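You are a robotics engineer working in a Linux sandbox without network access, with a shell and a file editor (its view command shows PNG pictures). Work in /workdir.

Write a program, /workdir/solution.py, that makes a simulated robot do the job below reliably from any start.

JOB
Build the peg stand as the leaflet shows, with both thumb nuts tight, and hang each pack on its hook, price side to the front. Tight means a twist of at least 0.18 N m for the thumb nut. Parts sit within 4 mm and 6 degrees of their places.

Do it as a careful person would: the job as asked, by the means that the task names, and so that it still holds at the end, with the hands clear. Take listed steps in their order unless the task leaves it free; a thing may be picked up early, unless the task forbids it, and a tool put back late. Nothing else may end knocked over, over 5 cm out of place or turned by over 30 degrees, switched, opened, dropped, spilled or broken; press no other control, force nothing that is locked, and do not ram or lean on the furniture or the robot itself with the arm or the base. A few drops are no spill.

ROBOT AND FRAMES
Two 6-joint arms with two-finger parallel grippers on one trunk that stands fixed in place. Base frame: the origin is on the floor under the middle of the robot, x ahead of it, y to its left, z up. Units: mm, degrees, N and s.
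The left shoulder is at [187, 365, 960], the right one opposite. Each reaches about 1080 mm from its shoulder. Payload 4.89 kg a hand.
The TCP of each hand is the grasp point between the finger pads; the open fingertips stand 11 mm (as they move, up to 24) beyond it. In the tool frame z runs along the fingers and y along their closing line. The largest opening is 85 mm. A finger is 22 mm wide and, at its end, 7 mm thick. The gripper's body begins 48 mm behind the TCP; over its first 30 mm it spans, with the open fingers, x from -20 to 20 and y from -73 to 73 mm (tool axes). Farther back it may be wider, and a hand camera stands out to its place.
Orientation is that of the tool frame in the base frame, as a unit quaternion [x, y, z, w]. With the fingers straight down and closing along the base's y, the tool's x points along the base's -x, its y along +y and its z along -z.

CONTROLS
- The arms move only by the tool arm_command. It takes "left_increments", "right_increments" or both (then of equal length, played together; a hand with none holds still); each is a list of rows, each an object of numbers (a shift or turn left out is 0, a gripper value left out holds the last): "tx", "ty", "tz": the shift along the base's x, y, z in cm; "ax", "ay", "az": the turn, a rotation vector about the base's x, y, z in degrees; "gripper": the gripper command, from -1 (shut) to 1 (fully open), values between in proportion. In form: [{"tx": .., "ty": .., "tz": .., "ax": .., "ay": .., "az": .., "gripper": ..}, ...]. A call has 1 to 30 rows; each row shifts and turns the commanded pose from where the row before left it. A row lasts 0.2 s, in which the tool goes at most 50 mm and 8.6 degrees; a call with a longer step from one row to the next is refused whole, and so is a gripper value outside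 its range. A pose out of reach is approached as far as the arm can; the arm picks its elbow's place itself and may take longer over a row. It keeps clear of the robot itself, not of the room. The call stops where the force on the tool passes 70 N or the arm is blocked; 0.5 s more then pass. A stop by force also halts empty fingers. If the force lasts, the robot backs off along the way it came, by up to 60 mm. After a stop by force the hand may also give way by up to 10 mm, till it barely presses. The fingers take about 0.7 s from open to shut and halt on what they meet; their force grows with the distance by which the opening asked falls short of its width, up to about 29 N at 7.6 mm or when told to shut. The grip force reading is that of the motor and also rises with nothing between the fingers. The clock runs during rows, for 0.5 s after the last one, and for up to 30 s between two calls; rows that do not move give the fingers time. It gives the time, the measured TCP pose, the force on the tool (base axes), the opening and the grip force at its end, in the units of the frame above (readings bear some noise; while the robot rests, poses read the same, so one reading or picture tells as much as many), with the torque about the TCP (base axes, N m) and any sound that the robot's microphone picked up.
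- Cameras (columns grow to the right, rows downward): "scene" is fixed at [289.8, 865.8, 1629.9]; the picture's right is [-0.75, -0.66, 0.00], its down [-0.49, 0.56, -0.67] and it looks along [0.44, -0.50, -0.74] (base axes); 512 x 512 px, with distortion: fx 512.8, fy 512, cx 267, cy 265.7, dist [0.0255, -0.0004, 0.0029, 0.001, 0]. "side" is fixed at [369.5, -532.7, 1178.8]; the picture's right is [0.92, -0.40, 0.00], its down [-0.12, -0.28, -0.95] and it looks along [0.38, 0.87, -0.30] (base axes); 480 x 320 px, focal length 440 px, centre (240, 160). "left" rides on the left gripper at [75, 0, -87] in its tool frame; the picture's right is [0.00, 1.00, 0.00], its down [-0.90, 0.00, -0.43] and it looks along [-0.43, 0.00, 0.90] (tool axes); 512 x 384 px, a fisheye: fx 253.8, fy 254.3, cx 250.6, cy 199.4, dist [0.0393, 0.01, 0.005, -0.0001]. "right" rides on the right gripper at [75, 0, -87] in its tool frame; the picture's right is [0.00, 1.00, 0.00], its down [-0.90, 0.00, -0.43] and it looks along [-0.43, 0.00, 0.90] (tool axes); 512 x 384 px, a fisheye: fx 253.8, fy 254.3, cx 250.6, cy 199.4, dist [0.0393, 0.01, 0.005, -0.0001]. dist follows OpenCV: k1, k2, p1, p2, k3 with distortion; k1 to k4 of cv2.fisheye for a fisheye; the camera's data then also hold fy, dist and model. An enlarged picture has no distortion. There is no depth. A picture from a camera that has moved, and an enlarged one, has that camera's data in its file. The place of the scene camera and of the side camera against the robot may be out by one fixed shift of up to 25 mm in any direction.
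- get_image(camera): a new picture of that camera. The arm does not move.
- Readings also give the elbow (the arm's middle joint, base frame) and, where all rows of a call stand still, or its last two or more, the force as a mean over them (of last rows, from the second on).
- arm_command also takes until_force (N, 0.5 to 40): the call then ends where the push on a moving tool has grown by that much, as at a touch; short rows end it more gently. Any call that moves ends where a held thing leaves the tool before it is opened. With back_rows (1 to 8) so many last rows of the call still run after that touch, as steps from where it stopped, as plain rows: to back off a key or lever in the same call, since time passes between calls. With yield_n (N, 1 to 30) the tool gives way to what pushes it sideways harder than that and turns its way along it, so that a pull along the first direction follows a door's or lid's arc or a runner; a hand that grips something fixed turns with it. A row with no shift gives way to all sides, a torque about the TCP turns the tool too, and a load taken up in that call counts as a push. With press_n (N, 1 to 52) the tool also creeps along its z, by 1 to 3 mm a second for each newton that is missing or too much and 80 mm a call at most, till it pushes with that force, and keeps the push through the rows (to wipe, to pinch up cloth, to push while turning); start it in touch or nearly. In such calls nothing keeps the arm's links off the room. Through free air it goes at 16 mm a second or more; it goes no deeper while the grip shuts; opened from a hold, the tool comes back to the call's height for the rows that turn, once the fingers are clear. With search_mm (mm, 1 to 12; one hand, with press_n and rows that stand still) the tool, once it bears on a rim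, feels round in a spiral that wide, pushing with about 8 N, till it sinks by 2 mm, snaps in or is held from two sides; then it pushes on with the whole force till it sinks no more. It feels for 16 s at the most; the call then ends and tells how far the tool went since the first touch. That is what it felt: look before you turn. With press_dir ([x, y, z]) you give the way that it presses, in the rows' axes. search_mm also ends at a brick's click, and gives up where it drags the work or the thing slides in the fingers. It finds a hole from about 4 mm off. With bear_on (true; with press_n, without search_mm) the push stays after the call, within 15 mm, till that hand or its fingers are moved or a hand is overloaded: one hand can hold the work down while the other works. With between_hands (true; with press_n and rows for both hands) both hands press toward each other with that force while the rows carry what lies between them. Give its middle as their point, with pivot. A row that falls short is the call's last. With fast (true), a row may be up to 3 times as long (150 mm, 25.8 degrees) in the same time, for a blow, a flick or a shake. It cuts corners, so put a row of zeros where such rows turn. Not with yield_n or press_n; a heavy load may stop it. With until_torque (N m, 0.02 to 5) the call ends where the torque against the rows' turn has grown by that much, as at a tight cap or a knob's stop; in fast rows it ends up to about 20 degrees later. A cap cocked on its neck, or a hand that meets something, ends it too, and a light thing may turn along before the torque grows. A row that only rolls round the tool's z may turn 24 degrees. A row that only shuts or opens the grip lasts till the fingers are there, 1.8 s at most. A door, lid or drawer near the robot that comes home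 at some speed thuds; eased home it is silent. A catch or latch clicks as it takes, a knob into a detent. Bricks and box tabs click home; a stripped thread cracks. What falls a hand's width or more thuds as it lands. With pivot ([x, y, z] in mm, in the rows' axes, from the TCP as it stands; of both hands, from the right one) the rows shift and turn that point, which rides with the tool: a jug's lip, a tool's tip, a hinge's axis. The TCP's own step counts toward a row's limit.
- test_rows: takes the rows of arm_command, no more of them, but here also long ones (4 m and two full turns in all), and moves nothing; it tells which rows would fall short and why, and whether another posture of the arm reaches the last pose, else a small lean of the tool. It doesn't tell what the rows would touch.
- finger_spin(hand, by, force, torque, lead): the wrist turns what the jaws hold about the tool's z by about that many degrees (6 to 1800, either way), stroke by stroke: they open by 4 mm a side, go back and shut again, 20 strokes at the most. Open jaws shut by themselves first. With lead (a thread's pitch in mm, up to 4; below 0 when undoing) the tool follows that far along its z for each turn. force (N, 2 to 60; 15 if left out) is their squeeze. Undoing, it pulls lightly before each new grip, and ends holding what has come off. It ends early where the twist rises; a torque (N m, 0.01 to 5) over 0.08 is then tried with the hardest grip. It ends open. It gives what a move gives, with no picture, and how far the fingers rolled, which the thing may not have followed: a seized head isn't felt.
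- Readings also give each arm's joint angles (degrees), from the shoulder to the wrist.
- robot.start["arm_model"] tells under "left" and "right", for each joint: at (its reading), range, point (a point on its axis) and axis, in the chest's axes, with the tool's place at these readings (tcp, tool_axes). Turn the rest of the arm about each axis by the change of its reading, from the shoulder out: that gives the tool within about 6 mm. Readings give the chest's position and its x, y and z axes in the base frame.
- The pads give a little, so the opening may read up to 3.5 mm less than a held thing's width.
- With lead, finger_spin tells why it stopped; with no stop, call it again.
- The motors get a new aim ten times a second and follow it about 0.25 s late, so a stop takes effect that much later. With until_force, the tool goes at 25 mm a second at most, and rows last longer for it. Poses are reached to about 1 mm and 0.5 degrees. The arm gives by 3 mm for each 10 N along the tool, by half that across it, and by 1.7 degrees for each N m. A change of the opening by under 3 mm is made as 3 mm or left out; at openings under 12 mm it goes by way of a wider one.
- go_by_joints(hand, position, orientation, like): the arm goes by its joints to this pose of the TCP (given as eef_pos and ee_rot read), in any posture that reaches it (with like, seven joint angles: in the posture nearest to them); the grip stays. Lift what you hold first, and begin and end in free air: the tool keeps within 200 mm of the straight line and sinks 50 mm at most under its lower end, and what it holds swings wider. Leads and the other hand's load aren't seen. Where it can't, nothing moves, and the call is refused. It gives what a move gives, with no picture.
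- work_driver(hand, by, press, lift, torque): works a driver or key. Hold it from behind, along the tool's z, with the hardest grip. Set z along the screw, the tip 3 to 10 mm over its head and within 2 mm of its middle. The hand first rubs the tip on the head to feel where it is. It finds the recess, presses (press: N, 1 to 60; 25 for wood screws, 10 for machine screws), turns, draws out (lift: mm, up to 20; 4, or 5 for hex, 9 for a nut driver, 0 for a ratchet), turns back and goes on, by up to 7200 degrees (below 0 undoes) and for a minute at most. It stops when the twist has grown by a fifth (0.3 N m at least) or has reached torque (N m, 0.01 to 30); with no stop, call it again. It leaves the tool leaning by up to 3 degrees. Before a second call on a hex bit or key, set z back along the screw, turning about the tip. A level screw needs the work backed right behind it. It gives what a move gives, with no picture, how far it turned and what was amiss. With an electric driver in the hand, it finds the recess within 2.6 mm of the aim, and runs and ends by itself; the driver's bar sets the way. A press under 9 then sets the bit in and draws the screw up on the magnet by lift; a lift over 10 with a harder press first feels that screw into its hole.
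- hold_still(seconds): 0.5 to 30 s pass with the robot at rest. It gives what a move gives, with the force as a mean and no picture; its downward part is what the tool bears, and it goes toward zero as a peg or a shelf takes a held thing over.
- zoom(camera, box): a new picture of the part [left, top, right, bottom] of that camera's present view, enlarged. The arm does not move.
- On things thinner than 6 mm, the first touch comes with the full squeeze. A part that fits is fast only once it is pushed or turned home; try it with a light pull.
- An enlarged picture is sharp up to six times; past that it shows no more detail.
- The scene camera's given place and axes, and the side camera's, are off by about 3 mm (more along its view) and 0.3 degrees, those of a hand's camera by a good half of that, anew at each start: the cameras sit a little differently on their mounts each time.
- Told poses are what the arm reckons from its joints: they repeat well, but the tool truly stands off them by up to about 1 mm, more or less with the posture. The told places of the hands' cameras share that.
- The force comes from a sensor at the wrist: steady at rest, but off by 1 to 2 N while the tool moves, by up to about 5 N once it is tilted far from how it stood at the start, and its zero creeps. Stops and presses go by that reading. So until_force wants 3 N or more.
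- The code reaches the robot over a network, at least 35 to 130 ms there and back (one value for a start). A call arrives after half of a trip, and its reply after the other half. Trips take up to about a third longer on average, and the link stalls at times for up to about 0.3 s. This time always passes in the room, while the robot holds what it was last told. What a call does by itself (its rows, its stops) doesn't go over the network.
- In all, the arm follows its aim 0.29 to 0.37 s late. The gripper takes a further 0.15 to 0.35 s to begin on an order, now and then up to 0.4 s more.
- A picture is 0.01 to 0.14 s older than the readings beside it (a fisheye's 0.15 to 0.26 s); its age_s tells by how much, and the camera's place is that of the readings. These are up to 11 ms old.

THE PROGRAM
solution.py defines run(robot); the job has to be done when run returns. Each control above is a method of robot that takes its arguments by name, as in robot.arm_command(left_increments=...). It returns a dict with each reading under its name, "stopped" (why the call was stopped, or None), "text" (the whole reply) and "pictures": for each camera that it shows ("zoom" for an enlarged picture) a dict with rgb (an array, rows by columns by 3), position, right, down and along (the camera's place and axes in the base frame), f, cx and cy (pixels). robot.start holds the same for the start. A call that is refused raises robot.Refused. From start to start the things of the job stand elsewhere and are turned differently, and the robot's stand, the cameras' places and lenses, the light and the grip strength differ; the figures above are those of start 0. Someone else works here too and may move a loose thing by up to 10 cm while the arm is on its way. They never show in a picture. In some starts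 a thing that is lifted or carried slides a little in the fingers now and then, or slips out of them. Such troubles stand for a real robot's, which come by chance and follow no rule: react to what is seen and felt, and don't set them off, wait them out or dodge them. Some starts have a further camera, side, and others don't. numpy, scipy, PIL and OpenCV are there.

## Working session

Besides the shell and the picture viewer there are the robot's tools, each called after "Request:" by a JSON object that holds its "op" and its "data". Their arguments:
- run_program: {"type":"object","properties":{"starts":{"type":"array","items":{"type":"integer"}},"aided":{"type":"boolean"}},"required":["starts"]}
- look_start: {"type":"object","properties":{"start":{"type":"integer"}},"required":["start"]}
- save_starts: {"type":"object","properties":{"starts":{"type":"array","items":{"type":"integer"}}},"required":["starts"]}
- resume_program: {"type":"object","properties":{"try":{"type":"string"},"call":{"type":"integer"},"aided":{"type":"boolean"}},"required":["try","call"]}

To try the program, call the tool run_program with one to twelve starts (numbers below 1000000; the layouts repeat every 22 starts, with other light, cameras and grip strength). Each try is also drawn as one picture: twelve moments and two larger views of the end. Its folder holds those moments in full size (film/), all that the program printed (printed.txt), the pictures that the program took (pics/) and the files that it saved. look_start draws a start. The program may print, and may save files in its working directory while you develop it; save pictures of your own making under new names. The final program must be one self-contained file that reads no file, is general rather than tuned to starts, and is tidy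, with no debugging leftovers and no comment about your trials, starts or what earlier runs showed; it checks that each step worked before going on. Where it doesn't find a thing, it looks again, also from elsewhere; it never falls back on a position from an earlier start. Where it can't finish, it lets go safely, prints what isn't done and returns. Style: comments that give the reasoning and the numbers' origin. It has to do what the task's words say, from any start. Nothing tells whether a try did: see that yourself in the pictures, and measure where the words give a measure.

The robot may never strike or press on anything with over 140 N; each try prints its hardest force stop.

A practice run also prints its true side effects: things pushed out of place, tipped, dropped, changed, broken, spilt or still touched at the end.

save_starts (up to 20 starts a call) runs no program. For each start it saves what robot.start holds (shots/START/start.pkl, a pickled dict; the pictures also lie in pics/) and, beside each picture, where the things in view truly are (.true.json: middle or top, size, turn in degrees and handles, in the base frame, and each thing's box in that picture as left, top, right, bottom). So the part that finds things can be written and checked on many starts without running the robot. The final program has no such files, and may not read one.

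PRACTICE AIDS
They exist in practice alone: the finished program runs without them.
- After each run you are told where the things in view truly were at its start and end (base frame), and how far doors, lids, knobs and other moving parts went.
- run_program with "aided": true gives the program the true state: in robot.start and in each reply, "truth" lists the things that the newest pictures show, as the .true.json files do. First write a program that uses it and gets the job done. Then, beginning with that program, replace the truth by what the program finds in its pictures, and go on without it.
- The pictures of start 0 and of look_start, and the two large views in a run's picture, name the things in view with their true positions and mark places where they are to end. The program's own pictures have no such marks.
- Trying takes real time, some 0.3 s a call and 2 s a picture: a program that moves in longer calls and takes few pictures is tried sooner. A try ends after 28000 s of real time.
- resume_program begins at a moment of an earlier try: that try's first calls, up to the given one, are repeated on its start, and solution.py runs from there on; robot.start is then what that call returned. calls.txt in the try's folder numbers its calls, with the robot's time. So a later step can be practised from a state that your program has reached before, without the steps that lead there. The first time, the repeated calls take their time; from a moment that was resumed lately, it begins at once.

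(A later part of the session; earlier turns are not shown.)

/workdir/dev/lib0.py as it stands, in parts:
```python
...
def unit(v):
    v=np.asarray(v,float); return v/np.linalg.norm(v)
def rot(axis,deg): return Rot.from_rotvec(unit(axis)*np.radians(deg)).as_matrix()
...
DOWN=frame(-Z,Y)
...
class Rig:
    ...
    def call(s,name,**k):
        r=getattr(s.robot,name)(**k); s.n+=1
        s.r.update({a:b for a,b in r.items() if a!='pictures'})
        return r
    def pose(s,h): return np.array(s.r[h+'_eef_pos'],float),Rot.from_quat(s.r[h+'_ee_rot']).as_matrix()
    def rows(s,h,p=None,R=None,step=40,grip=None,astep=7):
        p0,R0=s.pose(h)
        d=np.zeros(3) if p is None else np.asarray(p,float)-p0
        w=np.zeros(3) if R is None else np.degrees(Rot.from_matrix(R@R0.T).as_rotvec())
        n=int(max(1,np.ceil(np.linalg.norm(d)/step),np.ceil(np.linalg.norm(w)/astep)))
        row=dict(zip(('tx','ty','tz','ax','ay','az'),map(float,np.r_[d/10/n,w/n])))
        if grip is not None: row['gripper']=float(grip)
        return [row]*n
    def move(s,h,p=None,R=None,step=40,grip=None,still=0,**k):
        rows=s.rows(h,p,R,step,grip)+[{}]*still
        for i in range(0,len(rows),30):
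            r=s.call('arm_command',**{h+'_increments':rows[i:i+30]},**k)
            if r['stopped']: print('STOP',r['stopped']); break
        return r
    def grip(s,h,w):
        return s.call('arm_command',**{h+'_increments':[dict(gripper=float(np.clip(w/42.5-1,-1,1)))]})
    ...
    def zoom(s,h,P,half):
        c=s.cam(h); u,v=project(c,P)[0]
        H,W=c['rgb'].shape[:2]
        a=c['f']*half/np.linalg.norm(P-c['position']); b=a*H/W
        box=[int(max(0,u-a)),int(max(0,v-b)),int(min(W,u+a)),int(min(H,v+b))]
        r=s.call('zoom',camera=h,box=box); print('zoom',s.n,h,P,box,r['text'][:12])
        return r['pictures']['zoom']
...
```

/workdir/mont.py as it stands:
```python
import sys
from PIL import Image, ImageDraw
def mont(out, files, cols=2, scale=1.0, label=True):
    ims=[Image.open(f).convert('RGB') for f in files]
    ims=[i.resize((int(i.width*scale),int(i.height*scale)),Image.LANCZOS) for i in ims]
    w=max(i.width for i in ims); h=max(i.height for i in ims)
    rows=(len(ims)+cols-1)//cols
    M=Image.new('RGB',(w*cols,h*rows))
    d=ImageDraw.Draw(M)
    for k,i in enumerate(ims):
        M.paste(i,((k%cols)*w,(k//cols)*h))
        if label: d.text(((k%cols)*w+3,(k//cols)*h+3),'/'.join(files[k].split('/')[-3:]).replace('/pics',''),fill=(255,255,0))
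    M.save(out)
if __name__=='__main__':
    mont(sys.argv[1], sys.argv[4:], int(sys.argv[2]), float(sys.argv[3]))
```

Request:
{"op": "run_program", "data": {"starts": [4], "aided": true}}

```text
start 4: the program ran to its end; ended at 81 s after 63 calls; force stops 0; side effects: none; picture: runs/005_start4/film.png
truly, at the start (base frame, mm): stand post middle [710.0, 700.0, 854.0], turned -90.0 degrees; stand post middle [710.0, 610.0, 854.0], turned -90.0 degrees; notched rail middle [685.0, 370.0, 761.0], turned -90.0 degrees; display hook middle [861.0, 745.0, 781.0], turned -90.0 degrees; tea infuser pack middle [855.0, 68.0, 805.0], turned -90.0 degrees; display hook middle [861.0, 670.0, 781.0], turned -90.0 degrees; bottle stopper pack middle [855.0, -19.0, 805.0], turned -90.0 degrees; display hook middle [861.0, 595.0, 781.0], turned -90.0 degrees; oil pourer pack middle [855.0, 155.0, 805.0], turned -90.0 degrees; thumb nut middle [715.0, 130.0, 758.0], turned -90.0 degrees; thumb nut middle [715.0, 45.0, 758.0], turned -90.0 degrees; tea towel middle [773.0, -147.0, 780.0], its own corners [[745.0, -114.0, 745.0], [868.0, -192.0, 745.0], [837.0, -108.0, 745.0], [672.0, -121.0, 745.0]], 17% lying open; blue towel tub middle [790.0, -165.0, 767.0], turned -90.0 degrees
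truly, at the end (base frame, mm): stand post middle [860.0, 500.0, 860.0], turned -90.0 degrees; stand post middle [860.0, 240.0, 860.0], turned -90.0 degrees; notched rail middle [860.0, 370.0, 942.0], turned -90.0 degrees; display hook middle [861.0, 745.0, 781.0], turned -90.0 degrees; tea infuser pack middle [855.0, 68.0, 805.0], turned -90.0 degrees; display hook middle [861.0, 670.0, 781.0], turned -90.0 degrees; bottle stopper pack middle [855.0, -19.0, 805.0], turned -90.0 degrees; display hook middle [861.0, 595.0, 781.0], turned -90.0 degrees; oil pourer pack middle [855.0, 155.0, 805.0], turned -90.0 degrees; thumb nut middle [715.0, 130.0, 758.0], turned -90.0 degrees; thumb nut middle [715.0, 45.0, 758.0], turned -90.0 degrees; stand foot middle [823.0, 370.0, 769.0], turned -90.0 degrees; brown work board middle [795.0, 370.0, 764.0], turned -90.0 degrees; peg stand leaflet middle [1095.0, 445.0, 873.0], turned -88.0 degrees; tea towel middle [773.0, -147.0, 780.0], its own corners [[745.0, -114.0, 745.0], [868.0, -192.0, 745.0], [837.0, -108.0, 745.0], [672.0, -121.0, 745.0]], 17% lying open; blue towel tub middle [790.0, -165.0, 767.0], turned -90.0 degrees
00 945] [192, 154, 306, 240] 4.38 times; 
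[([860.0, 500.0, 860.0], -90.0, 0), ([860.0, 240.0, 860.0], -90.0, 0)]
46 over: p[ 685.8  370.3 1019.9] F[0.5, 0.4, -0.7] T[-0.04, 0.09, -0.01] w30.0 gf0.1 q[0.708, -0.706, -0.001, -0.004] stop=None t=58.7 []
47 fine: p[684.5 369.2 819.6] F[0.2, 0.7, 0.1] T[-0.09, 0.03, 0.01] w30.0 gf0.0 q[-0.706, 0.708, 0.0, -0.001] stop=None t=60.6 []
48 fine: p[685.  370.4 820.7] F[-0.3, 0.4, -0.3] T[-0.04, -0.06, 0.0] w30.0 gf0.1 q[0.708, -0.706, 0.0, 0.001] stop=None t=61.6 []
49 fine: p[685.3 369.5 819.5] F[0.2, 0.2, 0.4] T[-0.01, 0.02, -0.01] w30.0 gf0.0 q[0.708, -0.706, 0.0, 0.001] stop=None t=62.7 []
50 down: p[684.4 370.  777. ] F[0.0, 0.4, 0.0] T[-0.05, 0.01, 0.0] w30.0 gf0.1 q[-0.705, 0.709, -0.001, 0.002] stop=None t=63.9 []
51 shut: p[684.5 370.1 777.1] F[0.8, 0.3, 0.7] T[-0.04, 0.05, 0.07] w5.9 gf38.2 q[-0.706, 0.708, -0.001, 0.002] stop=None t=65.4 []
52 up: p[ 684.1  370.8 1030.2] F[0.0, 0.5, -3.3] T[-0.08, 0.02, -0.04] w5.9 gf37.7 q[-0.705, 0.709, -0.001, 0.002] stop=None t=68.2 []
[([684.0, 370.0, 1014.0], -90.0, 0)]
55 fine: p[860.1 370.4 996.1] F[-0.2, 0.4, -2.9] T[-0.04, -0.02, 0.0] w5.9 gf38.3 q[-0.705, 0.709, -0.001, -0.003] stop=None t=71.8 []
56 fine: p[860.7 369.  997.5] F[-0.2, 0.9, -3.0] T[-0.1, -0.04, -0.01] w5.9 gf38.4 q[0.708, -0.706, -0.003, -0.002] stop=None t=73.7 []
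57 fine: p[860.3 370.2 997.6] F[0.3, 0.2, -2.6] T[-0.02, 0.05, 0.01] w5.9 gf38.7 q[0.708, -0.706, 0.002, -0.001] stop=None t=74.8 []
[([860.0, 370.0, 982.0], -90.0, 0)]
zoom 59 scene [860 370 950] [118, 117, 314, 313] 2.61 times; 
STOP stopped in row 12 (left hand): the force on the tool changed by as much as was asked; the commanded pose now lies on the row's line, as far along as the tool got
60 on: p[860.2 369.9 958.1] F[0.1, 0.4, -1.8] T[0.09, 0.04, 0.01] w5.9 gf38.3 q[0.708, -0.706, 0.001, -0.002] stop=stopped in row 12 (left hand): the force on the tool changed by as much as was asked; the commanded pose now lies on the row's line, as far along as the tool got t=78.0 ["stopped in row 12 (left hand): the force on the tool changed by as much as was asked; the commanded pose now lies on the row's line, as far along as the tool got"]
61 open: p[860.3 370.  958.1] F[-0.3, 0.4, -0.6] T[-0.07, -0.03, 0.01] w30.0 gf0.0 q[0.708, -0.706, 0.001, -0.002] stop=None t=79.3 []
zoom 63 scene [860 370 950] [118, 117, 314, 313] 2.61 times; 
[([860.0, 370.0, 942.0], -90.0, 0)]
[([860.0, 500.0, 860.0], -90.0, 0), ([860.0, 240.0, 860.0], -90.0, 0)]
```

```bash
cd /workdir; cat runs/005_start4/printed.txt | cut -c1-260
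```

```text
1 a: p[ 599.2  600.8 1090.2] F[-0.3, -0.1, -0.2] T[0.01, -0.05, -0.01] w85.1 gf0.0 q[0.0, 1.0, 0.0, 0.0] stop=None t=2.9 []
2 zero: p[ 599.5  599.6 1089.9] F[-0.1, -0.3, -0.3] T[0.04, -0.01, 0.0] w85.1 gf0.1 q[0.0, 1.0, 0.0, 0.0] stop=None t=5.2 []
3 +0.3: p[ 600.3  600.1 1090.1] F[-0.6, 0.2, 0.3] T[-0.05, -0.07, 0.0] w85.1 gf0.0 q[0.0, 1.0, 0.0, 0.0] stop=None t=6.0 []
4 +0.3: p[ 600.3  600.1 1090.2] F[-0.5, 0.0, 0.3] T[0.0, -0.05, -0.01] w85.1 gf0.1 q[0.0, 1.0, 0.0, 0.0] stop=None t=6.9 []
5 +0.3: p[ 600.3  600.1 1090.2] F[-0.4, 0.3, 0.4] T[-0.04, -0.05, -0.01] w85.1 gf0.0 q[0.0, 1.0, 0.0, 0.0] stop=None t=7.7 []
6 over: p[ 710.5  610.  1009.7] F[0.0, 0.4, 0.0] T[-0.04, 0.01, -0.01] w42.5 gf0.0 q[0.0, 1.0, 0.0, -0.001] stop=None t=9.7 []
zoom 7 left [710 610 930] [195, 151, 306, 234] 4.50 times; 
8 fine: p[709.9 609.7 990.3] F[-0.2, 0.0, 0.2] T[0.02, -0.02, 0.01] w42.5 gf0.0 q[0.0, 1.0, 0.0, -0.001] stop=None t=10.9 []
9 fine: p[709.9 609.8 990.3] F[0.0, -0.1, 0.2] T[0.05, 0.01, -0.01] w42.5 gf0.1 q[0.0, 1.0, 0.0, -0.001] stop=None t=11.9 []
10 fine: p[710.  610.9 989. ] F[0.1, -0.1, -0.1] T[0.02, 0.02, 0.01] w42.5 gf0.0 q[0.0, 1.0, 0.002, 0.003] stop=None t=13.0 []
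11 down: p[709.8 609.5 917.5] F[0.6, 0.3, 0.3] T[-0.07, 0.08, 0.01] w42.5 gf0.0 q[0.0, 1.0, 0.0, -0.001] stop=None t=14.4 []
12 shut: p[709.4 610.  918. ] F[0.2, 0.1, 0.3] T[-0.1, -0.07, 0.02] w15.9 gf39.2 q[0.0, 1.0, -0.003, 0.001] stop=None t=16.4 []
13 up: p[710.4 609.9 999.9] F[-0.1, 0.2, -1.7] T[-0.02, -0.01, -0.01] w15.9 gf38.7 q[0.0, 1.0, -0.002, 0.0] stop=None t=18.3 []
zoom 14 left [710 610 900] [162, 116, 339, 248] 2.70 times; 
zoom 15 left [710 610 835] [212, 130, 289, 188] 6.46 times; 
[([710.0, 700.0, 854.0], -90.0, 0), ([711.0, 610.0, 937.0], -90.0, 0)]
17 fine: p[860.1 240.6 963.4] F[0.2, -0.1, -1.7] T[0.02, 0.05, 0.0] w15.9 gf39.1 q[0.0, 1.0, 0.003, -0.001] stop=None t=22.2 []
18 fine: p[860.3 239.7 963.9] F[-0.3, 0.1, -1.6] T[0.0, -0.05, 0.0] w15.9 gf38.7 q[0.0, 1.0, -0.002, 0.001] stop=None t=23.2 []
19 fine: p[859.2 240.  963.8] F[-0.2, 0.4, -1.2] T[-0.04, -0.02, -0.02] w15.9 gf38.8 q[0.0, 1.0, -0.002, 0.001] stop=None t=24.2 []
zoom 20 left [860 240 795] [217, 133, 284, 183] 7.44 times; 
[([710.0, 700.0, 854.0], -90.0, 0), ([860.0, 240.0, 900.0], -90.0, 0)]
STOP stopped in row 13 (left hand): the force on the tool changed by as much as was asked; the commanded pose now lies on the row's line, as far along as the tool got
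21 in: p[859.9 240.1 923.7] F[-0.4, 0.3, 0.3] T[-0.01, 0.05, 0.01] w15.9 gf39.0 q[0.0, 1.0, -0.002, 0.001] stop=stopped in row 13 (left hand): the force on the tool changed by as much as was asked; the commanded pose now lies on the row's line, as far along as
22 still: p[859.9 240.1 923.7] F[-0.3, 0.1, -0.2] T[0.03, 0.0, -0.01] w15.9 gf38.7 q[0.0, 1.0, -0.002, 0.001] stop=None t=28.9 []
23 open: p[859.9 240.1 923.7] F[-0.2, 0.2, 0.2] T[0.01, -0.01, 0.0] w45.1 gf0.1 q[0.0, 1.0, -0.002, 0.001] stop=None t=30.2 []
zoom 25 left [860 240 945] [193, 153, 307, 238] 4.38 times; 
[([710.0, 700.0, 854.0], -90.0, 0), ([860.0, 240.0, 860.0], -90.0, 0)]
26 over: p[ 709.3  700.1 1010.8] F[-0.2, -0.4, 0.0] T[0.06, -0.02, 0.0] w42.2 gf0.0 q[0.0, 1.0, 0.001, 0.0] stop=None t=34.8 []
zoom 27 left [710 700 930] [195, 152, 305, 235] 4.54 times; 
28 fine: p[710.5 700.4 989.9] F[-0.5, 0.3, -0.2] T[-0.03, -0.05, 0.0] w42.2 gf0.1 q[0.0, 1.0, 0.002, -0.001] stop=None t=35.9 []
29 fine: p[709.6 699.8 990. ] F[0.0, 0.7, -0.5] T[-0.09, 0.02, 0.01] w42.2 gf0.0 q[0.0, 1.0, 0.003, -0.001] stop=None t=36.9 []
30 fine: p[710.6 699.9 989.8] F[-0.2, 0.1, 0.0] T[0.0, -0.02, 0.0] w42.2 gf0.1 q[0.0, 1.0, -0.002, 0.001] stop=None t=38.0 []
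31 down: p[709.7 699.4 918.5] F[0.1, 0.3, 0.0] T[-0.03, 0.02, 0.01] w42.2 gf0.1 q[0.0, 1.0, -0.002, 0.001] stop=None t=39.4 []
32 shut: p[709.8 699.6 918. ] F[0.1, 0.8, 0.2] T[-0.1, 0.0, 0.0] w15.9 gf39.0 q[0.0, 1.0, -0.002, 0.001] stop=None t=40.9 []
33 up: p[ 709.5  700.5 1000.1] F[0.0, 0.4, -1.8] T[-0.07, 0.01, -0.01] w15.9 gf39.5 q[0.0, 1.0, -0.002, 0.001] stop=None t=42.7 []
zoom 34 left [710 700 900] [162, 117, 338, 249] 2.72 times; 
zoom 35 left [710 700 835] [212, 130, 289, 188] 6.46 times; 
[([710.0, 700.0, 937.0], -90.0, 0), ([860.0, 240.0, 860.0], -90.0, 0)]
37 fine: p[859.6 499.8 963.7] F[0.4, 0.6, -1.2] T[-0.07, 0.06, 0.0] w15.9 gf38.9 q[0.0, 1.0, 0.0, -0.001] stop=None t=46.0 []
38 fine: p[860.5 500.4 963.6] F[-0.2, 0.0, -1.0] T[0.03, -0.01, 0.02] w15.9 gf38.8 q[0.0, 1.0, 0.001, -0.001] stop=None t=47.0 []
39 fine: p[860.1 499.9 963.2] F[0.0, 0.3, -0.9] T[0.0, 0.02, 0.02] w15.9 gf38.7 q[0.0, 1.0, 0.001, -0.001] stop=None t=48.1 []
zoom 40 left [860 500 795] [216, 133, 283, 183] 7.44 times; 
[([860.0, 500.0, 900.0], -90.0, 0), ([860.0, 240.0, 860.0], -90.0, 0)]
STOP stopped in row 13 (left hand): the force on the tool changed by as much as was asked; the commanded pose now lies on the row's line, as far along as the tool got
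41 in: p[860.2 499.6 923.7] F[0.3, 0.4, 0.4] T[-0.05, 0.06, 0.02] w15.9 gf38.8 q[0.0, 1.0, 0.001, -0.001] stop=stopped in row 13 (left hand): the force on the tool changed by as much as was asked; the commanded pose now lies on the row's line, as far along as 
42 still: p[860.2 499.6 923.7] F[0.0, 0.1, 0.5] T[0.01, 0.02, 0.01] w15.9 gf38.8 q[0.0, 1.0, 0.001, -0.001] stop=None t=52.7 []
43 open: p[860.2 499.6 923.6] F[-0.4, 0.0, -0.2] T[0.02, -0.04, 0.0] w45.1 gf0.1 q[0.0, 1.0, 0.001, -0.001] stop=None t=54.1 []
zoom 45 left [860 500 945] [192, 154, 306, 240] 4.38 times; 
[([860.0, 500.0, 860.0], -90.0, 0), ([860.0, 240.0, 860.0], -90.0, 0)]
46 over: p[ 685.8  370.3 1019.9] F[0.5, 0.4, -0.7] T[-0.04, 0.09, -0.01] w30.0 gf0.1 q[0.708, -0.706, -0.001, -0.004] stop=None t=58.7 []
47 fine: p[684.5 369.2 819.6] F[0.2, 0.7, 0.1] T[-0.09, 0.03, 0.01] w30.0 gf0.0 q[-0.706, 0.708, 0.0, -0.001] stop=None t=60.6 []
48 fine: p[685.  370.4 820.7] F[-0.3, 0.4, -0.3] T[-0.04, -0.06, 0.0] w30.0 gf0.1 q[0.708, -0.706, 0.0, 0.001] stop=None t=61.6 []
49 fine: p[685.3 369.5 819.5] F[0.2, 0.2, 0.4] T[-0.01, 0.02, -0.01] w30.0 gf0.0 q[0.708, -0.706, 0.0, 0.001] stop=None t=62.7 []
50 down: p[684.4 370.  777. ] F[0.0, 0.4, 0.0] T[-0.05, 0.01, 0.0] w30.0 gf0.1 q[-0.705, 0.709, -0.001, 0.002] stop=None t=63.9 []
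51 shut: p[684.5 370.1 777.1] F[0.8, 0.3, 0.7] T[-0.04, 0.05, 0.07] w5.9 gf38.2 q[-0.706, 0.708, -0.001, 0.002] stop=None t=65.4 []
52 up: p[ 684.1  370.8 1030.2] F[0.0, 0.5, -3.3] T[-0.08, 0.02, -0.04] w5.9 gf37.7 q[-0.705, 0.709, -0.001, 0.002] stop=None t=68.2 []
[([684.0, 370.0, 1014.0], -90.0, 0)]
55 fine: p[860.1 370.4 996.1] F[-0.2, 0.4, -2.9] T[-0.04, -0.02, 0.0] w5.9 gf38.3 q[-0.705, 0.709, -0.001, -0.003] stop=None t=71.8 []
56 fine: p[860.7 369.  997.5] F[-0.2, 0.9, -3.0] T[-0.1, -0.04, -0.01] w5.9 gf38.4 q[0.708, -0.706, -0.003, -0.002] stop=None t=73.7 []
57 fine: p[860.3 370.2 997.6] F[0.3, 0.2, -2.6] T[-0.02, 0.05, 0.01] w5.9 gf38.7 q[0.708, -0.706, 0.002, -0.001] stop=None t=74.8 []
[([860.0, 370.0, 982.0], -90.0, 0)]
zoom 59 scene [860 370 950] [118, 117, 314, 313] 2.61 times; 
STOP stopped in row 12 (left hand): the force on the tool changed by as much as was asked; the commanded pose now lies on the row's line, as far along as the tool got
60 on: p[860.2 369.9 958.1] F[0.1, 0.4, -1.8] T[0.09, 0.04, 0.01] w5.9 gf38.3 q[0.708, -0.706, 0.001, -0.002] stop=stopped in row 12 (left hand): the force on the tool changed by as much as was asked; the commanded pose now lies on the row's line, as far along
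61 open: p[860.3 370.  958.1] F[-0.3, 0.4, -0.6] T[-0.07, -0.03, 0.01] w30.0 gf0.0 q[0.708, -0.706, 0.001, -0.002] stop=None t=79.3 []
zoom 63 scene [860 370 950] [118, 117, 314, 313] 2.61 times; 
[([860.0, 370.0, 942.0], -90.0, 0)]
[([860.0, 500.0, 860.0], -90.0, 0), ([860.0, 240.0, 860.0], -90.0, 0)]
```

```bash
cd /workdir
cat >> dev/lib0.py <<'E'
    def st(g,h,tag):
        p,R=g.pose(h)
        extra=[l[:200] for l in g.r['text'].split('\n') if not l.startswith(('left_','right_','chest','clock','left joints','right joints'))]
        print(f"{g.n} {tag}: p{p} F{g.r[h+'_wrist_force']} T{g.r[h+'_torque']} w{g.r[h+'_width']} t={g.r['clock']}",extra or '')
    def truth(g,n): print('  ',n,[ (t['centre'],t['yaw'],t['tilt']) for t in g.r.get('truth',[]) if n in t['name']])
E
cat > dev/exp.py <<'E'
def run(robot):
    g=Rig(robot); h='left'
    st=lambda t:g.st(h,t)
    g.move(h,[750,300,1060],DOWN)
    p0=np.array([750,300,1060.]); cmd=p0.copy()
    def step(d,n=1,still=0):
        nonlocal cmd
        g.call('arm_command',left_increments=[dict(tx=d[0]/10/n,ty=d[1]/10/n,tz=d[2]/10/n)]*n+[{}]*still); cmd=cmd+d
        p,R=g.pose(h); print(d,n,still,'err',np.round(p-cmd,1),np.round(np.degrees(Rot.from_matrix(R@DOWN.T).as_rotvec()),2))
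    for i in range(3): step([0,0,0])
    for i in range(8): step([.3,0,0])
    for i in range(4): step([0,.6,0])
    for i in range(4): step([0,0,-2])
    for i in range(4): step([0,0,-2],1,3)
    for i in range(3): step([0,0,20],2,0); step([0,0,0]); step([0,0,-20],10,0);step([0,0,0])
    g.move(h,[715,130,900],DOWN,grip=0.3)
    g.zoom(h,np.array([715,130,760]),40)
    g.move(h,[715,130,749+2+23.2],DOWN,step=20); st('down')
    g.grip(h,0); st('shut')
    g.move(h,[715,130,1030]); g.zoom(h,np.array([715,130,1015]),30);g.truth('nut')
    g.move(h,[860,240,1030]); g.move(h,[860,240,966+25.2+5],DOWN,step=10); st('over'); g.zoom(h,np.array([860,240,966]),30)
    g.move(h,[860,240,975],step=3,until_force=4); st('on'); g.zoom(h,np.array([860,240,966]),30);g.truth('nut')
    for i in range(4):
        r=g.call('finger_spin',hand=h,by=1080,force=15,torque=0.3,lead=1.25); st('spin'); g.zoom(h,np.array([860,240,966]),30);g.truth('nut')
        if i==0: print(r.keys())
E
cat dev/lib0.py dev/exp.py > solution.py
```

```text
(no output)
```

Request:
{"op": "resume_program", "data": {"try": "005_start4", "call": 63, "aided": true}}

```text
start 4: the program crashed; ended at 124 s after 37 calls; force stops 0; side effects: none; picture: runs/006_start4/film.png
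truly, at the start (base frame, mm): stand post middle [710.0, 700.0, 854.0], turned -90.0 degrees; stand post middle [710.0, 610.0, 854.0], turned -90.0 degrees; notched rail middle [685.0, 370.0, 761.0], turned -90.0 degrees; display hook middle [861.0, 745.0, 781.0], turned -90.0 degrees; tea infuser pack middle [855.0, 68.0, 805.0], turned -90.0 degrees; display hook middle [861.0, 670.0, 781.0], turned -90.0 degrees; bottle stopper pack middle [855.0, -19.0, 805.0], turned -90.0 degrees; display hook middle [861.0, 595.0, 781.0], turned -90.0 degrees; oil pourer pack middle [855.0, 155.0, 805.0], turned -90.0 degrees; thumb nut middle [715.0, 130.0, 758.0], turned -90.0 degrees; thumb nut middle [715.0, 45.0, 758.0], turned -90.0 degrees; tea towel middle [773.0, -147.0, 780.0], its own corners [[745.0, -114.0, 745.0], [868.0, -192.0, 745.0], [837.0, -108.0, 745.0], [672.0, -121.0, 745.0]], 17% lying open; blue towel tub middle [790.0, -165.0, 767.0], turned -90.0 degrees
truly, at the end (base frame, mm): stand post middle [860.0, 500.0, 860.0], turned -90.0 degrees; stand post middle [860.0, 240.0, 860.0], turned -90.0 degrees; notched rail middle [860.0, 370.0, 942.0], turned -90.0 degrees; display hook middle [861.0, 745.0, 781.0], turned -90.0 degrees; tea infuser pack middle [855.0, 68.0, 805.0], turned -90.0 degrees; display hook middle [861.0, 670.0, 781.0], turned -90.0 degrees; bottle stopper pack middle [855.0, -19.0, 805.0], turned -90.0 degrees; display hook middle [861.0, 595.0, 781.0], turned -90.0 degrees; oil pourer pack middle [855.0, 155.0, 805.0], turned -90.0 degrees; thumb nut middle [715.0, 130.0, 758.0], turned -90.0 degrees; thumb nut middle [715.0, 45.0, 758.0], turned -90.0 degrees; stand foot middle [823.0, 370.0, 769.0], turned -90.0 degrees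; brown work board middle [795.0, 370.0, 764.0], turned -90.0 degrees; tea towel middle [773.0, -147.0, 780.0], its own corners [[745.0, -114.0, 745.0], [868.0, -192.0, 745.0], [837.0, -108.0, 745.0], [672.0, -121.0, 745.0]], 17% lying open; blue towel tub middle [790.0, -165.0, 767.0], turned -90.0 degrees
[0, 0, 0] 1 0 err [0.1 0.  0.2] [-0.34  0.    0.34]
[0, 0, 0] 1 0 err [0.1 0.  0.2] [-0.34  0.    0.34]
[0, 0, 0] 1 0 err [0.  0.  0.2] [-0.34  0.    0.34]
[0.3, 0, 0] 1 0 err [-0.3  0.   0.2] [-0.34  0.    0.34]
[0.3, 0, 0] 1 0 err [0.5 0.4 0.3] [-0.34  0.    0.34]
[0.3, 0, 0] 1 0 err [0.2 0.4 0.3] [-0.34  0.    0.34]
[0.3, 0, 0] 1 0 err [ 0.  -0.5  0.2] [-0.34  0.    0.34]
[0.3, 0, 0] 1 0 err [ 0.6 -0.2  0.1] [-0.34  0.    0.34]
[0.3, 0, 0] 1 0 err [ 0.3 -0.3  0.1] [-0.34  0.    0.34]
[0.3, 0, 0] 1 0 err [ 0.  -0.3  0.1] [-0.34  0.    0.34]
[0.3, 0, 0] 1 0 err [-0.3 -0.3  0.1] [-0.34  0.    0.34]
[0, 0.6, 0] 1 0 err [ 0.7 -0.4  0.1] [-0.34  0.    0.34]
[0, 0.6, 0] 1 0 err [ 0.5 -0.1  0.2] [-0.34  0.    0.34]
[0, 0.6, 0] 1 0 err [ 0.5 -0.8  0.1] [-0.34  0.    0.34]
[0, 0.6, 0] 1 0 err [ 0.  -0.3  0.3] [-0.34  0.    0.34]
[0, 0, -2] 1 0 err [ 0.8 -0.   0.2] [-0.34  0.    0.34]
[0, 0, -2] 1 0 err [0.8 0.2 0.2] [-0.34  0.    0.34]
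[0, 0, -2] 1 0 err [ 0.6 -0.   0. ] [-0.34  0.    0.34]
[0, 0, -2] 1 0 err [0.8 0.1 0. ] [-0.34  0.    0.34]
[0, 0, -2] 1 3 err [ 0.8 -0.3  0.2] [-0.34  0.    0.34]
[0, 0, -2] 1 3 err [ 0.9 -0.   0.1] [-0.34  0.    0.34]
[0, 0, -2] 1 3 err [0.7 0.2 0.2] [-0.34  0.    0.34]
[0, 0, -2] 1 3 err [ 0.8 -0.2  0.3] [-0.34  0.    0.34]
[0, 0, 20] 2 0 err [ 0.3 -0.1 -0.2] [-0.34  0.    0.34]
[0, 0, 0] 1 0 err [ 0.3 -0.1  0. ] [-0.34  0.    0.34]
[0, 0, -20] 10 0 err [ 0.4 -0.2 -0.2] [-0.34  0.    0.34]
[0, 0, 0] 1 0 err [ 0.3 -0.2 -0.1] [-0.34  0.    0.34]
[0, 0, 20] 2 0 err [ 0.3 -0.2 -0.5] [-0.34  0.    0.34]
[0, 0, 0] 1 0 err [ 0.3 -0.2 -0.6] [-0.34  0.    0.34]
[0, 0, -20] 10 0 err [ 0.8 -0.4  0.7] [-0.34  0.    0.34]
[0, 0, 0] 1 0 err [ 0.7 -0.2 -0.6] [-0.34  0.    0.34]
[0, 0, 20] 2 0 err [ 0.4 -0.2 -0.6] [-0.34  0.    0.34]
[0, 0, 0] 1 0 err [ 0.4 -0.2 -0.7] [-0.34  0.    0.34]
[0, 0, -20] 10 0 err [ 0.5 -0.7 -0.6] [-0.34  0.    0.34]
[0, 0, 0] 1 0 err [ 0.5 -0.7 -0.4] [-0.34  0.    0.34]
Traceback (most recent call last):
  File "solution.py", line 87, in run
    g.zoom(h,np.array([715,130,760]),40)
    ~~~~~~^^^^^^^^^^^^^^^^^^^^^^^^^^^^^^
  File "solution.py", line 55, in zoom
    c=s.cam(h); u,v=project(c,P)[0]
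  File "solution.py", line 50, in cam
    c=dict(s.cams[h])
           ~~~~~~^^^
KeyError: 'left'
```

```bash
cd /workdir; ls runs; head -42 runs/006*/printed.txt | cut -c1-200
```

```text
002_start0
003_start1
003_start6
004_start0
005_start4
006_start4
[0, 0, 0] 1 0 err [0.1 0.  0.2] [-0.34  0.    0.34]
[0, 0, 0] 1 0 err [0.1 0.  0.2] [-0.34  0.    0.34]
[0, 0, 0] 1 0 err [0.  0.  0.2] [-0.34  0.    0.34]
[0.3, 0, 0] 1 0 err [-0.3  0.   0.2] [-0.34  0.    0.34]
[0.3, 0, 0] 1 0 err [0.5 0.4 0.3] [-0.34  0.    0.34]
[0.3, 0, 0] 1 0 err [0.2 0.4 0.3] [-0.34  0.    0.34]
[0.3, 0, 0] 1 0 err [ 0.  -0.5  0.2] [-0.34  0.    0.34]
[0.3, 0, 0] 1 0 err [ 0.6 -0.2  0.1] [-0.34  0.    0.34]
[0.3, 0, 0] 1 0 err [ 0.3 -0.3  0.1] [-0.34  0.    0.34]
[0.3, 0, 0] 1 0 err [ 0.  -0.3  0.1] [-0.34  0.    0.34]
[0.3, 0, 0] 1 0 err [-0.3 -0.3  0.1] [-0.34  0.    0.34]
[0, 0.6, 0] 1 0 err [ 0.7 -0.4  0.1] [-0.34  0.    0.34]
[0, 0.6, 0] 1 0 err [ 0.5 -0.1  0.2] [-0.34  0.    0.34]
[0, 0.6, 0] 1 0 err [ 0.5 -0.8  0.1] [-0.34  0.    0.34]
[0, 0.6, 0] 1 0 err [ 0.  -0.3  0.3] [-0.34  0.    0.34]
[0, 0, -2] 1 0 err [ 0.8 -0.   0.2] [-0.34  0.    0.34]
[0, 0, -2] 1 0 err [0.8 0.2 0.2] [-0.34  0.    0.34]
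[0, 0, -2] 1 0 err [ 0.6 -0.   0. ] [-0.34  0.    0.34]
[0, 0, -2] 1 0 err [0.8 0.1 0. ] [-0.34  0.    0.34]
[0, 0, -2] 1 3 err [ 0.8 -0.3  0.2] [-0.34  0.    0.34]
[0, 0, -2] 1 3 err [ 0.9 -0.   0.1] [-0.34  0.    0.34]
[0, 0, -2] 1 3 err [0.7 0.2 0.2] [-0.34  0.    0.34]
[0, 0, -2] 1 3 err [ 0.8 -0.2  0.3] [-0.34  0.    0.34]
[0, 0, 20] 2 0 err [ 0.3 -0.1 -0.2] [-0.34  0.    0.34]
[0, 0, 0] 1 0 err [ 0.3 -0.1  0. ] [-0.34  0.    0.34]
[0, 0, -20] 10 0 err [ 0.4 -0.2 -0.2] [-0.34  0.    0.34]
[0, 0, 0] 1 0 err [ 0.3 -0.2 -0.1] [-0.34  0.    0.34]
[0, 0, 20] 2 0 err [ 0.3 -0.2 -0.5] [-0.34  0.    0.34]
[0, 0, 0] 1 0 err [ 0.3 -0.2 -0.6] [-0.34  0.    0.34]
[0, 0, -20] 10 0 err [ 0.8 -0.4  0.7] [-0.34  0.    0.34]
[0, 0, 0] 1 0 err [ 0.7 -0.2 -0.6] [-0.34  0.    0.34]
[0, 0, 20] 2 0 err [ 0.4 -0.2 -0.6] [-0.34  0.    0.34]
[0, 0, 0] 1 0 err [ 0.4 -0.2 -0.7] [-0.34  0.    0.34]
[0, 0, -20] 10 0 err [ 0.5 -0.7 -0.6] [-0.34  0.    0.34]
[0, 0, 0] 1 0 err [ 0.5 -0.7 -0.4] [-0.34  0.    0.34]
Traceback (most recent call last):
  File "solution.py", line 87, in run
    g.zoom(h,np.array([715,130,760]),40)
```

```bash
cd /workdir
python3 - <<'E'
s=open('dev/lib0.py').read()
s=s.replace("""        c=dict(s.cams[h])
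""","""        if h not in s.cams: s.cams[h]=s.call('get_image',camera=h)['pictures'][h]
        c=dict(s.cams[h])
""")
s=s.replace("""s.n=0
""","""s.n=0; s.cmd={}; s.k={}
""")
s=s.replace("""        p0,R0=s.pose(h)
        d=np.zeros""","""        if h not in s.cmd: s.cmd[h]=s.pose(h); s.k[h]=1
        p0,R0=s.cmd[h]
        s.cmd[h]=(p0 if p is None else np.array(p,float),R0 if R is None else R)
        d=np.zeros""")
s=s.replace("""            if r['stopped']: print('STOP',r['stopped']); break
        return r""","""            if r['stopped']: break
        pm,Rm=s.pose(h); pc,Rc=s.cmd[h]
        if r['stopped'] or k:
            if 'until_force' in k and p is not None:
                u=unit([rows[0]['tx'],rows[0]['ty'],rows[0]['tz']]); s.cmd[h]=(pc+u*((pm-pc)@u),Rc)
            else: s.cmd[h]=(pm,Rm); s.k[h]=1
        else:
            s.k[h]+=1; a=1/min(s.k[h],8)
            s.cmd[h]=(pc+a*(pm-pc),Rot.from_rotvec(a*Rot.from_matrix(Rm@Rc.T).as_rotvec()).as_matrix()@Rc)
        return r""")
s=s.replace("print('zoom',s.n,h,P,box,r['text'][:12])","pass")
open('dev/lib0.py','w').write(s)
E
cat > dev/exp.py <<'E'
def run(robot):
    g=Rig(robot); h='left'
    st=lambda t:g.st(h,t)
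    g.move(h,[715,130,1060],DOWN)
    g.move(h,[715,130,900],DOWN,grip=0.3)
    g.zoom(h,np.array([715,130,760]),40)
    g.move(h,[715,130,749+2+23.2],DOWN,step=20); st('down')
    g.grip(h,0); st('shut')
    g.move(h,[715,130,1030]); g.zoom(h,np.array([715,130,1015]),30);g.truth('nut')
    g.move(h,[860,240,1030]); g.move(h,[860,240,966+25.2+5],DOWN,step=10); st('over'); g.zoom(h,np.array([860,240,966]),30)
    g.move(h,[860,240,975],step=3,until_force=4); st('on'); g.zoom(h,np.array([860,240,966]),30);g.truth('nut')
    for i in range(4):
        r=g.call('finger_spin',hand=h,by=1080,force=15,torque=0.3,lead=1.25); st('spin'); g.zoom(h,np.array([860,240,966]),30);g.truth('nut')
        if i==0: print(r.keys(), r['text'])
E
cat dev/lib0.py dev/exp.py > solution.py
```

```text
(no output)
```

Request:
{"op": "resume_program", "data": {"try": "005_start4", "call": 63, "aided": true}}

```text
start 4: the program ran to its end; ended at 271 s after 21 calls; force stops 0; side effects: none; picture: runs/007_start4/film.png
truly, at the start (base frame, mm): stand post middle [710.0, 700.0, 854.0], turned -90.0 degrees; stand post middle [710.0, 610.0, 854.0], turned -90.0 degrees; notched rail middle [685.0, 370.0, 761.0], turned -90.0 degrees; display hook middle [861.0, 745.0, 781.0], turned -90.0 degrees; tea infuser pack middle [855.0, 68.0, 805.0], turned -90.0 degrees; display hook middle [861.0, 670.0, 781.0], turned -90.0 degrees; bottle stopper pack middle [855.0, -19.0, 805.0], turned -90.0 degrees; display hook middle [861.0, 595.0, 781.0], turned -90.0 degrees; oil pourer pack middle [855.0, 155.0, 805.0], turned -90.0 degrees; thumb nut middle [715.0, 130.0, 758.0], turned -90.0 degrees; thumb nut middle [715.0, 45.0, 758.0], turned -90.0 degrees; tea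 towel middle [773.0, -147.0, 780.0], its own corners [[745.0, -114.0, 745.0], [868.0, -192.0, 745.0], [837.0, -108.0, 745.0], [672.0, -121.0, 745.0]], 17% lying open; blue towel tub middle [790.0, -165.0, 767.0], turned -90.0 degrees
truly, at the end (base frame, mm): stand post middle [859.0, 500.0, 861.0], turned -90.0 degrees; stand post middle [860.0, 240.0, 860.0], turned -91.0 degrees; notched rail middle [859.0, 370.0, 943.0], turned -89.0 degrees; display hook middle [861.0, 745.0, 781.0], turned -90.0 degrees; tea infuser pack middle [855.0, 68.0, 805.0], turned -90.0 degrees; display hook middle [861.0, 670.0, 781.0], turned -90.0 degrees; bottle stopper pack middle [855.0, -19.0, 805.0], turned -90.0 degrees; display hook middle [861.0, 595.0, 781.0], turned -90.0 degrees; oil pourer pack middle [855.0, 155.0, 805.0], turned -90.0 degrees; thumb nut middle [860.0, 240.0, 964.0], turned -113.0 degrees; thumb nut middle [715.0, 45.0, 758.0], turned -90.0 degrees; stand foot middle [823.0, 370.0, 769.0], turned -90.0 degrees; brown work board middle [795.0, 370.0, 764.0], turned -90.0 degrees; peg stand leaflet middle [1095.0, 445.0, 873.0], turned -88.0 degrees; tea towel middle [773.0, -147.0, 780.0], its own corners [[745.0, -114.0, 745.0], [868.0, -192.0, 745.0], [837.0, -108.0, 745.0], [672.0, -121.0, 745.0]], 17% lying open; blue towel tub middle [790.0, -165.0, 767.0], turned -90.0 degrees
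0, 0.0] w30.0 t=94.4 
12 on: p[860.1 240.2 987.2] F[0.1, 0.5, 0.8] T[-0.1, 0.03, -0.01] w30.0 t=96.3 ["stopped in row 6 (left hand): the force on the tool changed by as much as was asked; the commanded pose now lies on the row's line, as far along as the tool got"]
   nut [([860.0, 240.0, 971.0], -90.0, 0), ([715.0, 45.0, 758.0], -90.0, 0)]
14 spin: p[860.1 240.  983.4] F[-0.3, -0.1, 0.0] T[0.02, -0.04, 0.0] w44.8 t=161.9 ['fingers rolled: 1050.0', 'strokes: 7']
   nut [([860.0, 240.0, 968.0], -58.0, 0), ([715.0, 45.0, 758.0], -90.0, 0)]
dict_keys(['stopped', 'text', 'clock', 'left_eef_pos', 'left_ee_rot', 'left_wrist_force', 'left_mean force', 'left_torque', 'left_width', 'left_grasp_force', 'left_joint angles', 'left_elbow', 'right_eef_pos', 'right_ee_rot', 'right_wrist_force', 'right_mean force', 'right_torque', 'right_width', 'right_grasp_force', 'right_joint angles', 'right_elbow', 'chest position', 'chest axes', 'fingers rolled', 'strokes', 'truth', 'pictures']) clock: 161.9
left_eef_pos: [860.1, 240.0, 983.4]
left_ee_rot: [0.966, 0.26, -0.002, 0.0]
left_wrist_force: [-0.3, -0.1, 0.0]
left_mean force: [0.0, 0.17, -0.13]
left_torque: [0.02, -0.04, 0.0]
left_width: 44.8
left_grasp_force: 0.0
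left_joint angles: [3.3, 48.5, 0.0, 43.7, 92.1, 90.0, -146.6]
left_elbow: [378.1, 394.9, 1240.9]
right_eef_pos: [559.6, -29.6, 1058.0]
right_ee_rot: [0.0, 1.0, 0.0, 0.001]
right_wrist_force: [0.4, 0.2, -0.1]
right_mean force: [0.58, -0.02, -0.08]
right_torque: [-0.03, 0.09, -0.02]
right_width: 85.1
right_grasp_force: 0.0
right_joint angles: [25.8, 18.2, 0.0, 81.2, 99.5, 90.0, 25.8]
right_elbow: [176.0, -356.1, 1363.9]
chest position: [0.1, -0.0, 960.0]
chest axes: [[1.0, 0.0, 0.0], [0.0, 1.0, 0.0], [0.0, 0.0, 1.0]]
fingers rolled: 1050.0
strokes: 7
16 spin: p[860.3 239.7 980.9] F[-0.3, 0.3, -0.7] T[0.01, -0.02, 0.02] w44.8 t=223.4 ['fingers rolled: 900.0', 'strokes: 6']
   nut [([860.0, 240.0, 965.0], 124.0, 0), ([715.0, 45.0, 758.0], -90.0, 0)]
18 spin: p[860.9 239.7 979.9] F[0.0, 0.4, -0.5] T[-0.06, 0.01, 0.0] w44.8 t=258.6 ['fingers rolled: 236.0', 'strokes: 4', 'stopped: the twist at the wrist rose to the torque asked for']
   nut [([860.0, 240.0, 964.0], -112.0, 0), ([715.0, 45.0, 758.0], -90.0, 0)]
20 spin: p[860.8 239.9 979.7] F[-0.3, 0.5, -1.1] T[-0.05, -0.05, 0.01] w44.4 t=271.1 ['fingers rolled: 1.0', 'strokes: 2', 'stopped: the twist at the wrist rose to the torque asked for']
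   nut [([860.0, 240.0, 964.0], -113.0, 0), ([715.0, 45.0, 758.0], -90.0, 0)]
```

```bash
cd /workdir; head -12 runs/007*/printed.txt | cut -c1-600; P=runs/007_start4/pics; python3 mont.py v/a.png 4 0.7 $P/*zoom.png
```

```text
5 down: p[715.4 131.  774. ] F[0.4, 0.3, 0.2] T[-0.01, 0.07, 0.0] w55.9 t=87.8 
6 shut: p[715.3 130.8 774.1] F[0.0, 0.2, 0.4] T[0.0, 0.01, 0.01] w30.0 t=89.2 
   nut [([715.0, 131.0, 1014.0], -90.0, 0), ([715.0, 45.0, 758.0], -90.0, 0)]
10 over: p[860.1 240.7 995.5] F[-0.1, 0.7, 0.1] T[-0.1, 0.0, 0.0] w30.0 t=94.4 
12 on: p[860.1 240.2 987.2] F[0.1, 0.5, 0.8] T[-0.1, 0.03, -0.01] w30.0 t=96.3 ["stopped in row 6 (left hand): the force on the tool changed by as much as was asked; the commanded pose now lies on the row's line, as far along as the tool got"]
   nut [([860.0, 240.0, 971.0], -90.0, 0), ([715.0, 45.0, 758.0], -90.0, 0)]
14 spin: p[860.1 240.  983.4] F[-0.3, -0.1, 0.0] T[0.02, -0.04, 0.0] w44.8 t=161.9 ['fingers rolled: 1050.0', 'strokes: 7']
   nut [([860.0, 240.0, 968.0], -58.0, 0), ([715.0, 45.0, 758.0], -90.0, 0)]
dict_keys(['stopped', 'text', 'clock', 'left_eef_pos', 'left_ee_rot', 'left_wrist_force', 'left_mean force', 'left_torque', 'left_width', 'left_grasp_force', 'left_joint angles', 'left_elbow', 'right_eef_pos', 'right_ee_rot', 'right_wrist_force', 'right_mean force', 'right_torque', 'right_width', 'right_grasp_force', 'right_joint angles', 'right_elbow', 'chest position', 'chest axes', 'fingers rolled', 'strokes', 'truth', 'pictures']) clock: 161.9
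left_eef_pos: [860.1, 240.0, 983.4]
left_ee_rot: [0.966, 0.26, -0.002, 0.0]
left_wrist_force: [-0.3, -0.1, 0.0]
```

View /workdir/v/a.png

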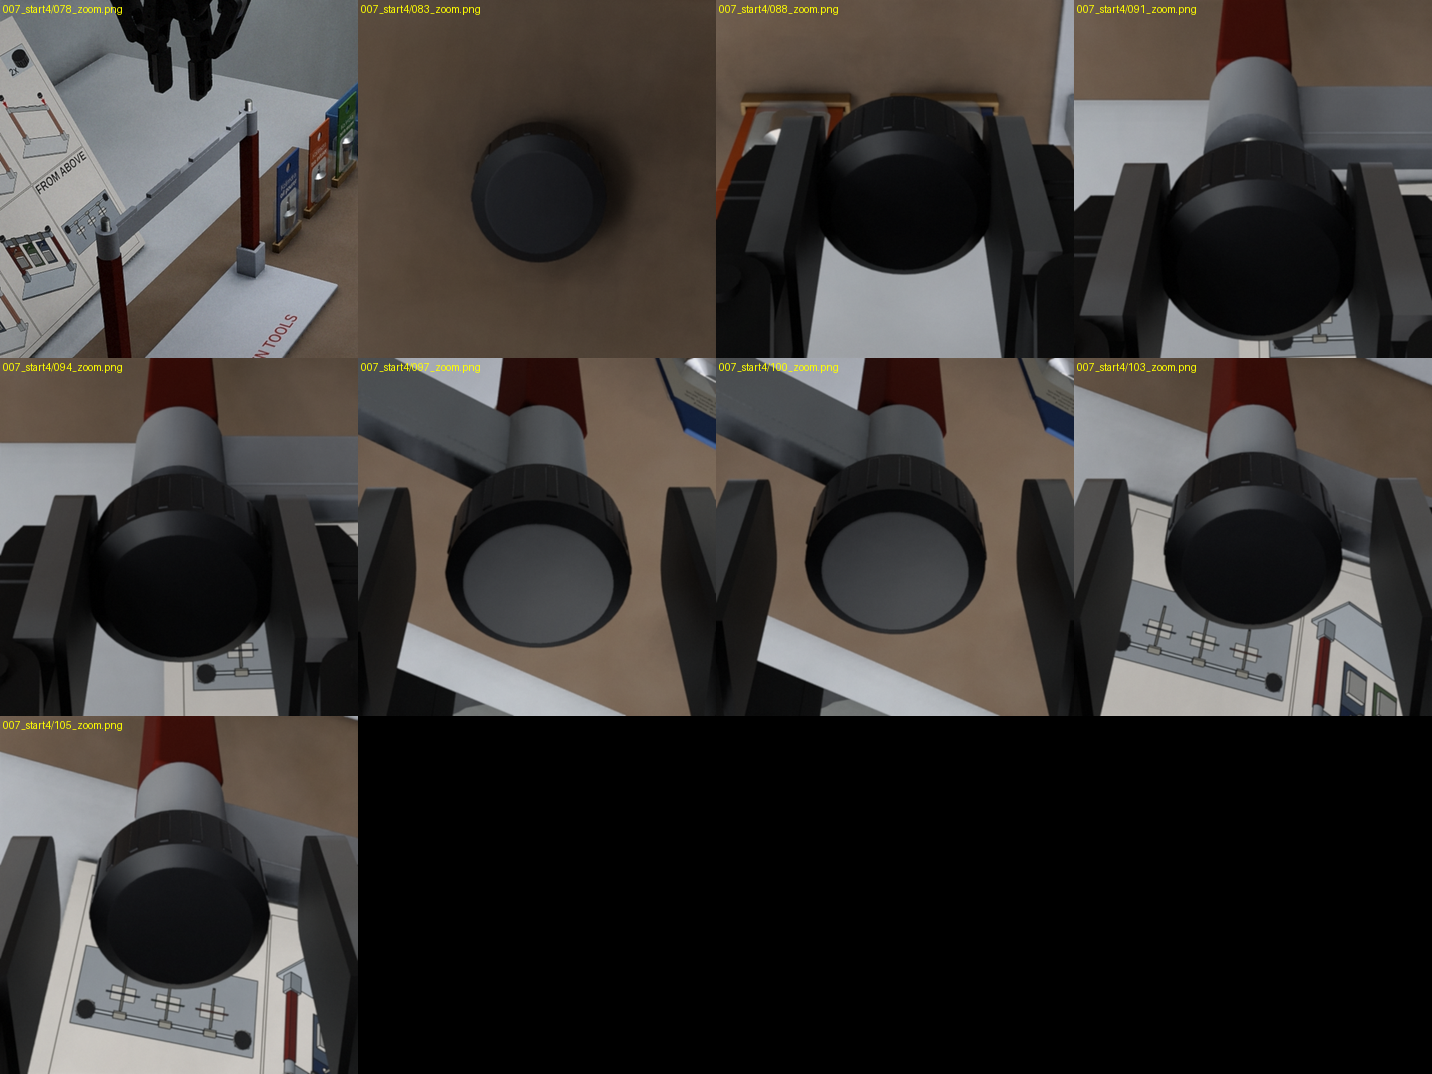

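```bash
cd /workdir
cat > dev/exp.py <<'E'
def run(robot):
    g=Rig(robot); h='left'
    st=lambda t:g.st(h,t)
    p,R=g.pose(h)
    g.move(h,p+[0,0,60]); g.move(h,None,DOWN)
    g.move(h,[860,500,1030],DOWN,grip=0.3); g.zoom(h,np.array([860,500,960]),25)
    g.move(h,[715,45,1060],DOWN)
    g.move(h,[715,45,800],DOWN)
    g.move(h,[715,45,749+2+23.2],DOWN,step=20); 
    g.grip(h,0)
    g.move(h,[715,45,1030])
    S=np.array([858,500,0.])
    g.move(h,S+[0,0,1030],rot(Z,170)@DOWN); g.move(h,S+[0,0,966+25.2+5],step=10); st('over'); print(g.r['left_joint angles'])
    g.move(h,S+[0,0,975],step=3,until_force=4); st('on');g.truth('nut')
    for i in range(9):
        j0=g.r['left_joint angles'][6]
        n=14; a=(j0+165)/n
        r=g.call('arm_command',left_increments=[dict(az=-a,tz=-0.125*a/360)]*n,until_torque=0.1); st('roll'); j1=g.r['left_joint angles'][6]; print(j0,j1)
        if r['stopped']: break
        g.grip(h,38)
        g.call('arm_command',left_increments=[dict(az=(165-j1)/n)]*n)
        g.grip(h,0)
    for i in range(10):
        r=g.call('arm_command',left_increments=[dict(az=-3),{},{}]); print(g.r['left_torque'],g.r['left_joint angles'][6],r.get('left_mean force'))
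        if abs(g.r['left_torque'][2])>0.32: break
    g.grip(h,45); st('open'); del g.cmd[h]
    g.move(h,S+[0,0,1050]); g.zoom('scene',np.array([860,370,950]),170); g.truth('nut'); g.truth('rail');g.truth('post')
E
cat dev/lib0.py dev/exp.py > solution.py
```

```text
(no output)
```

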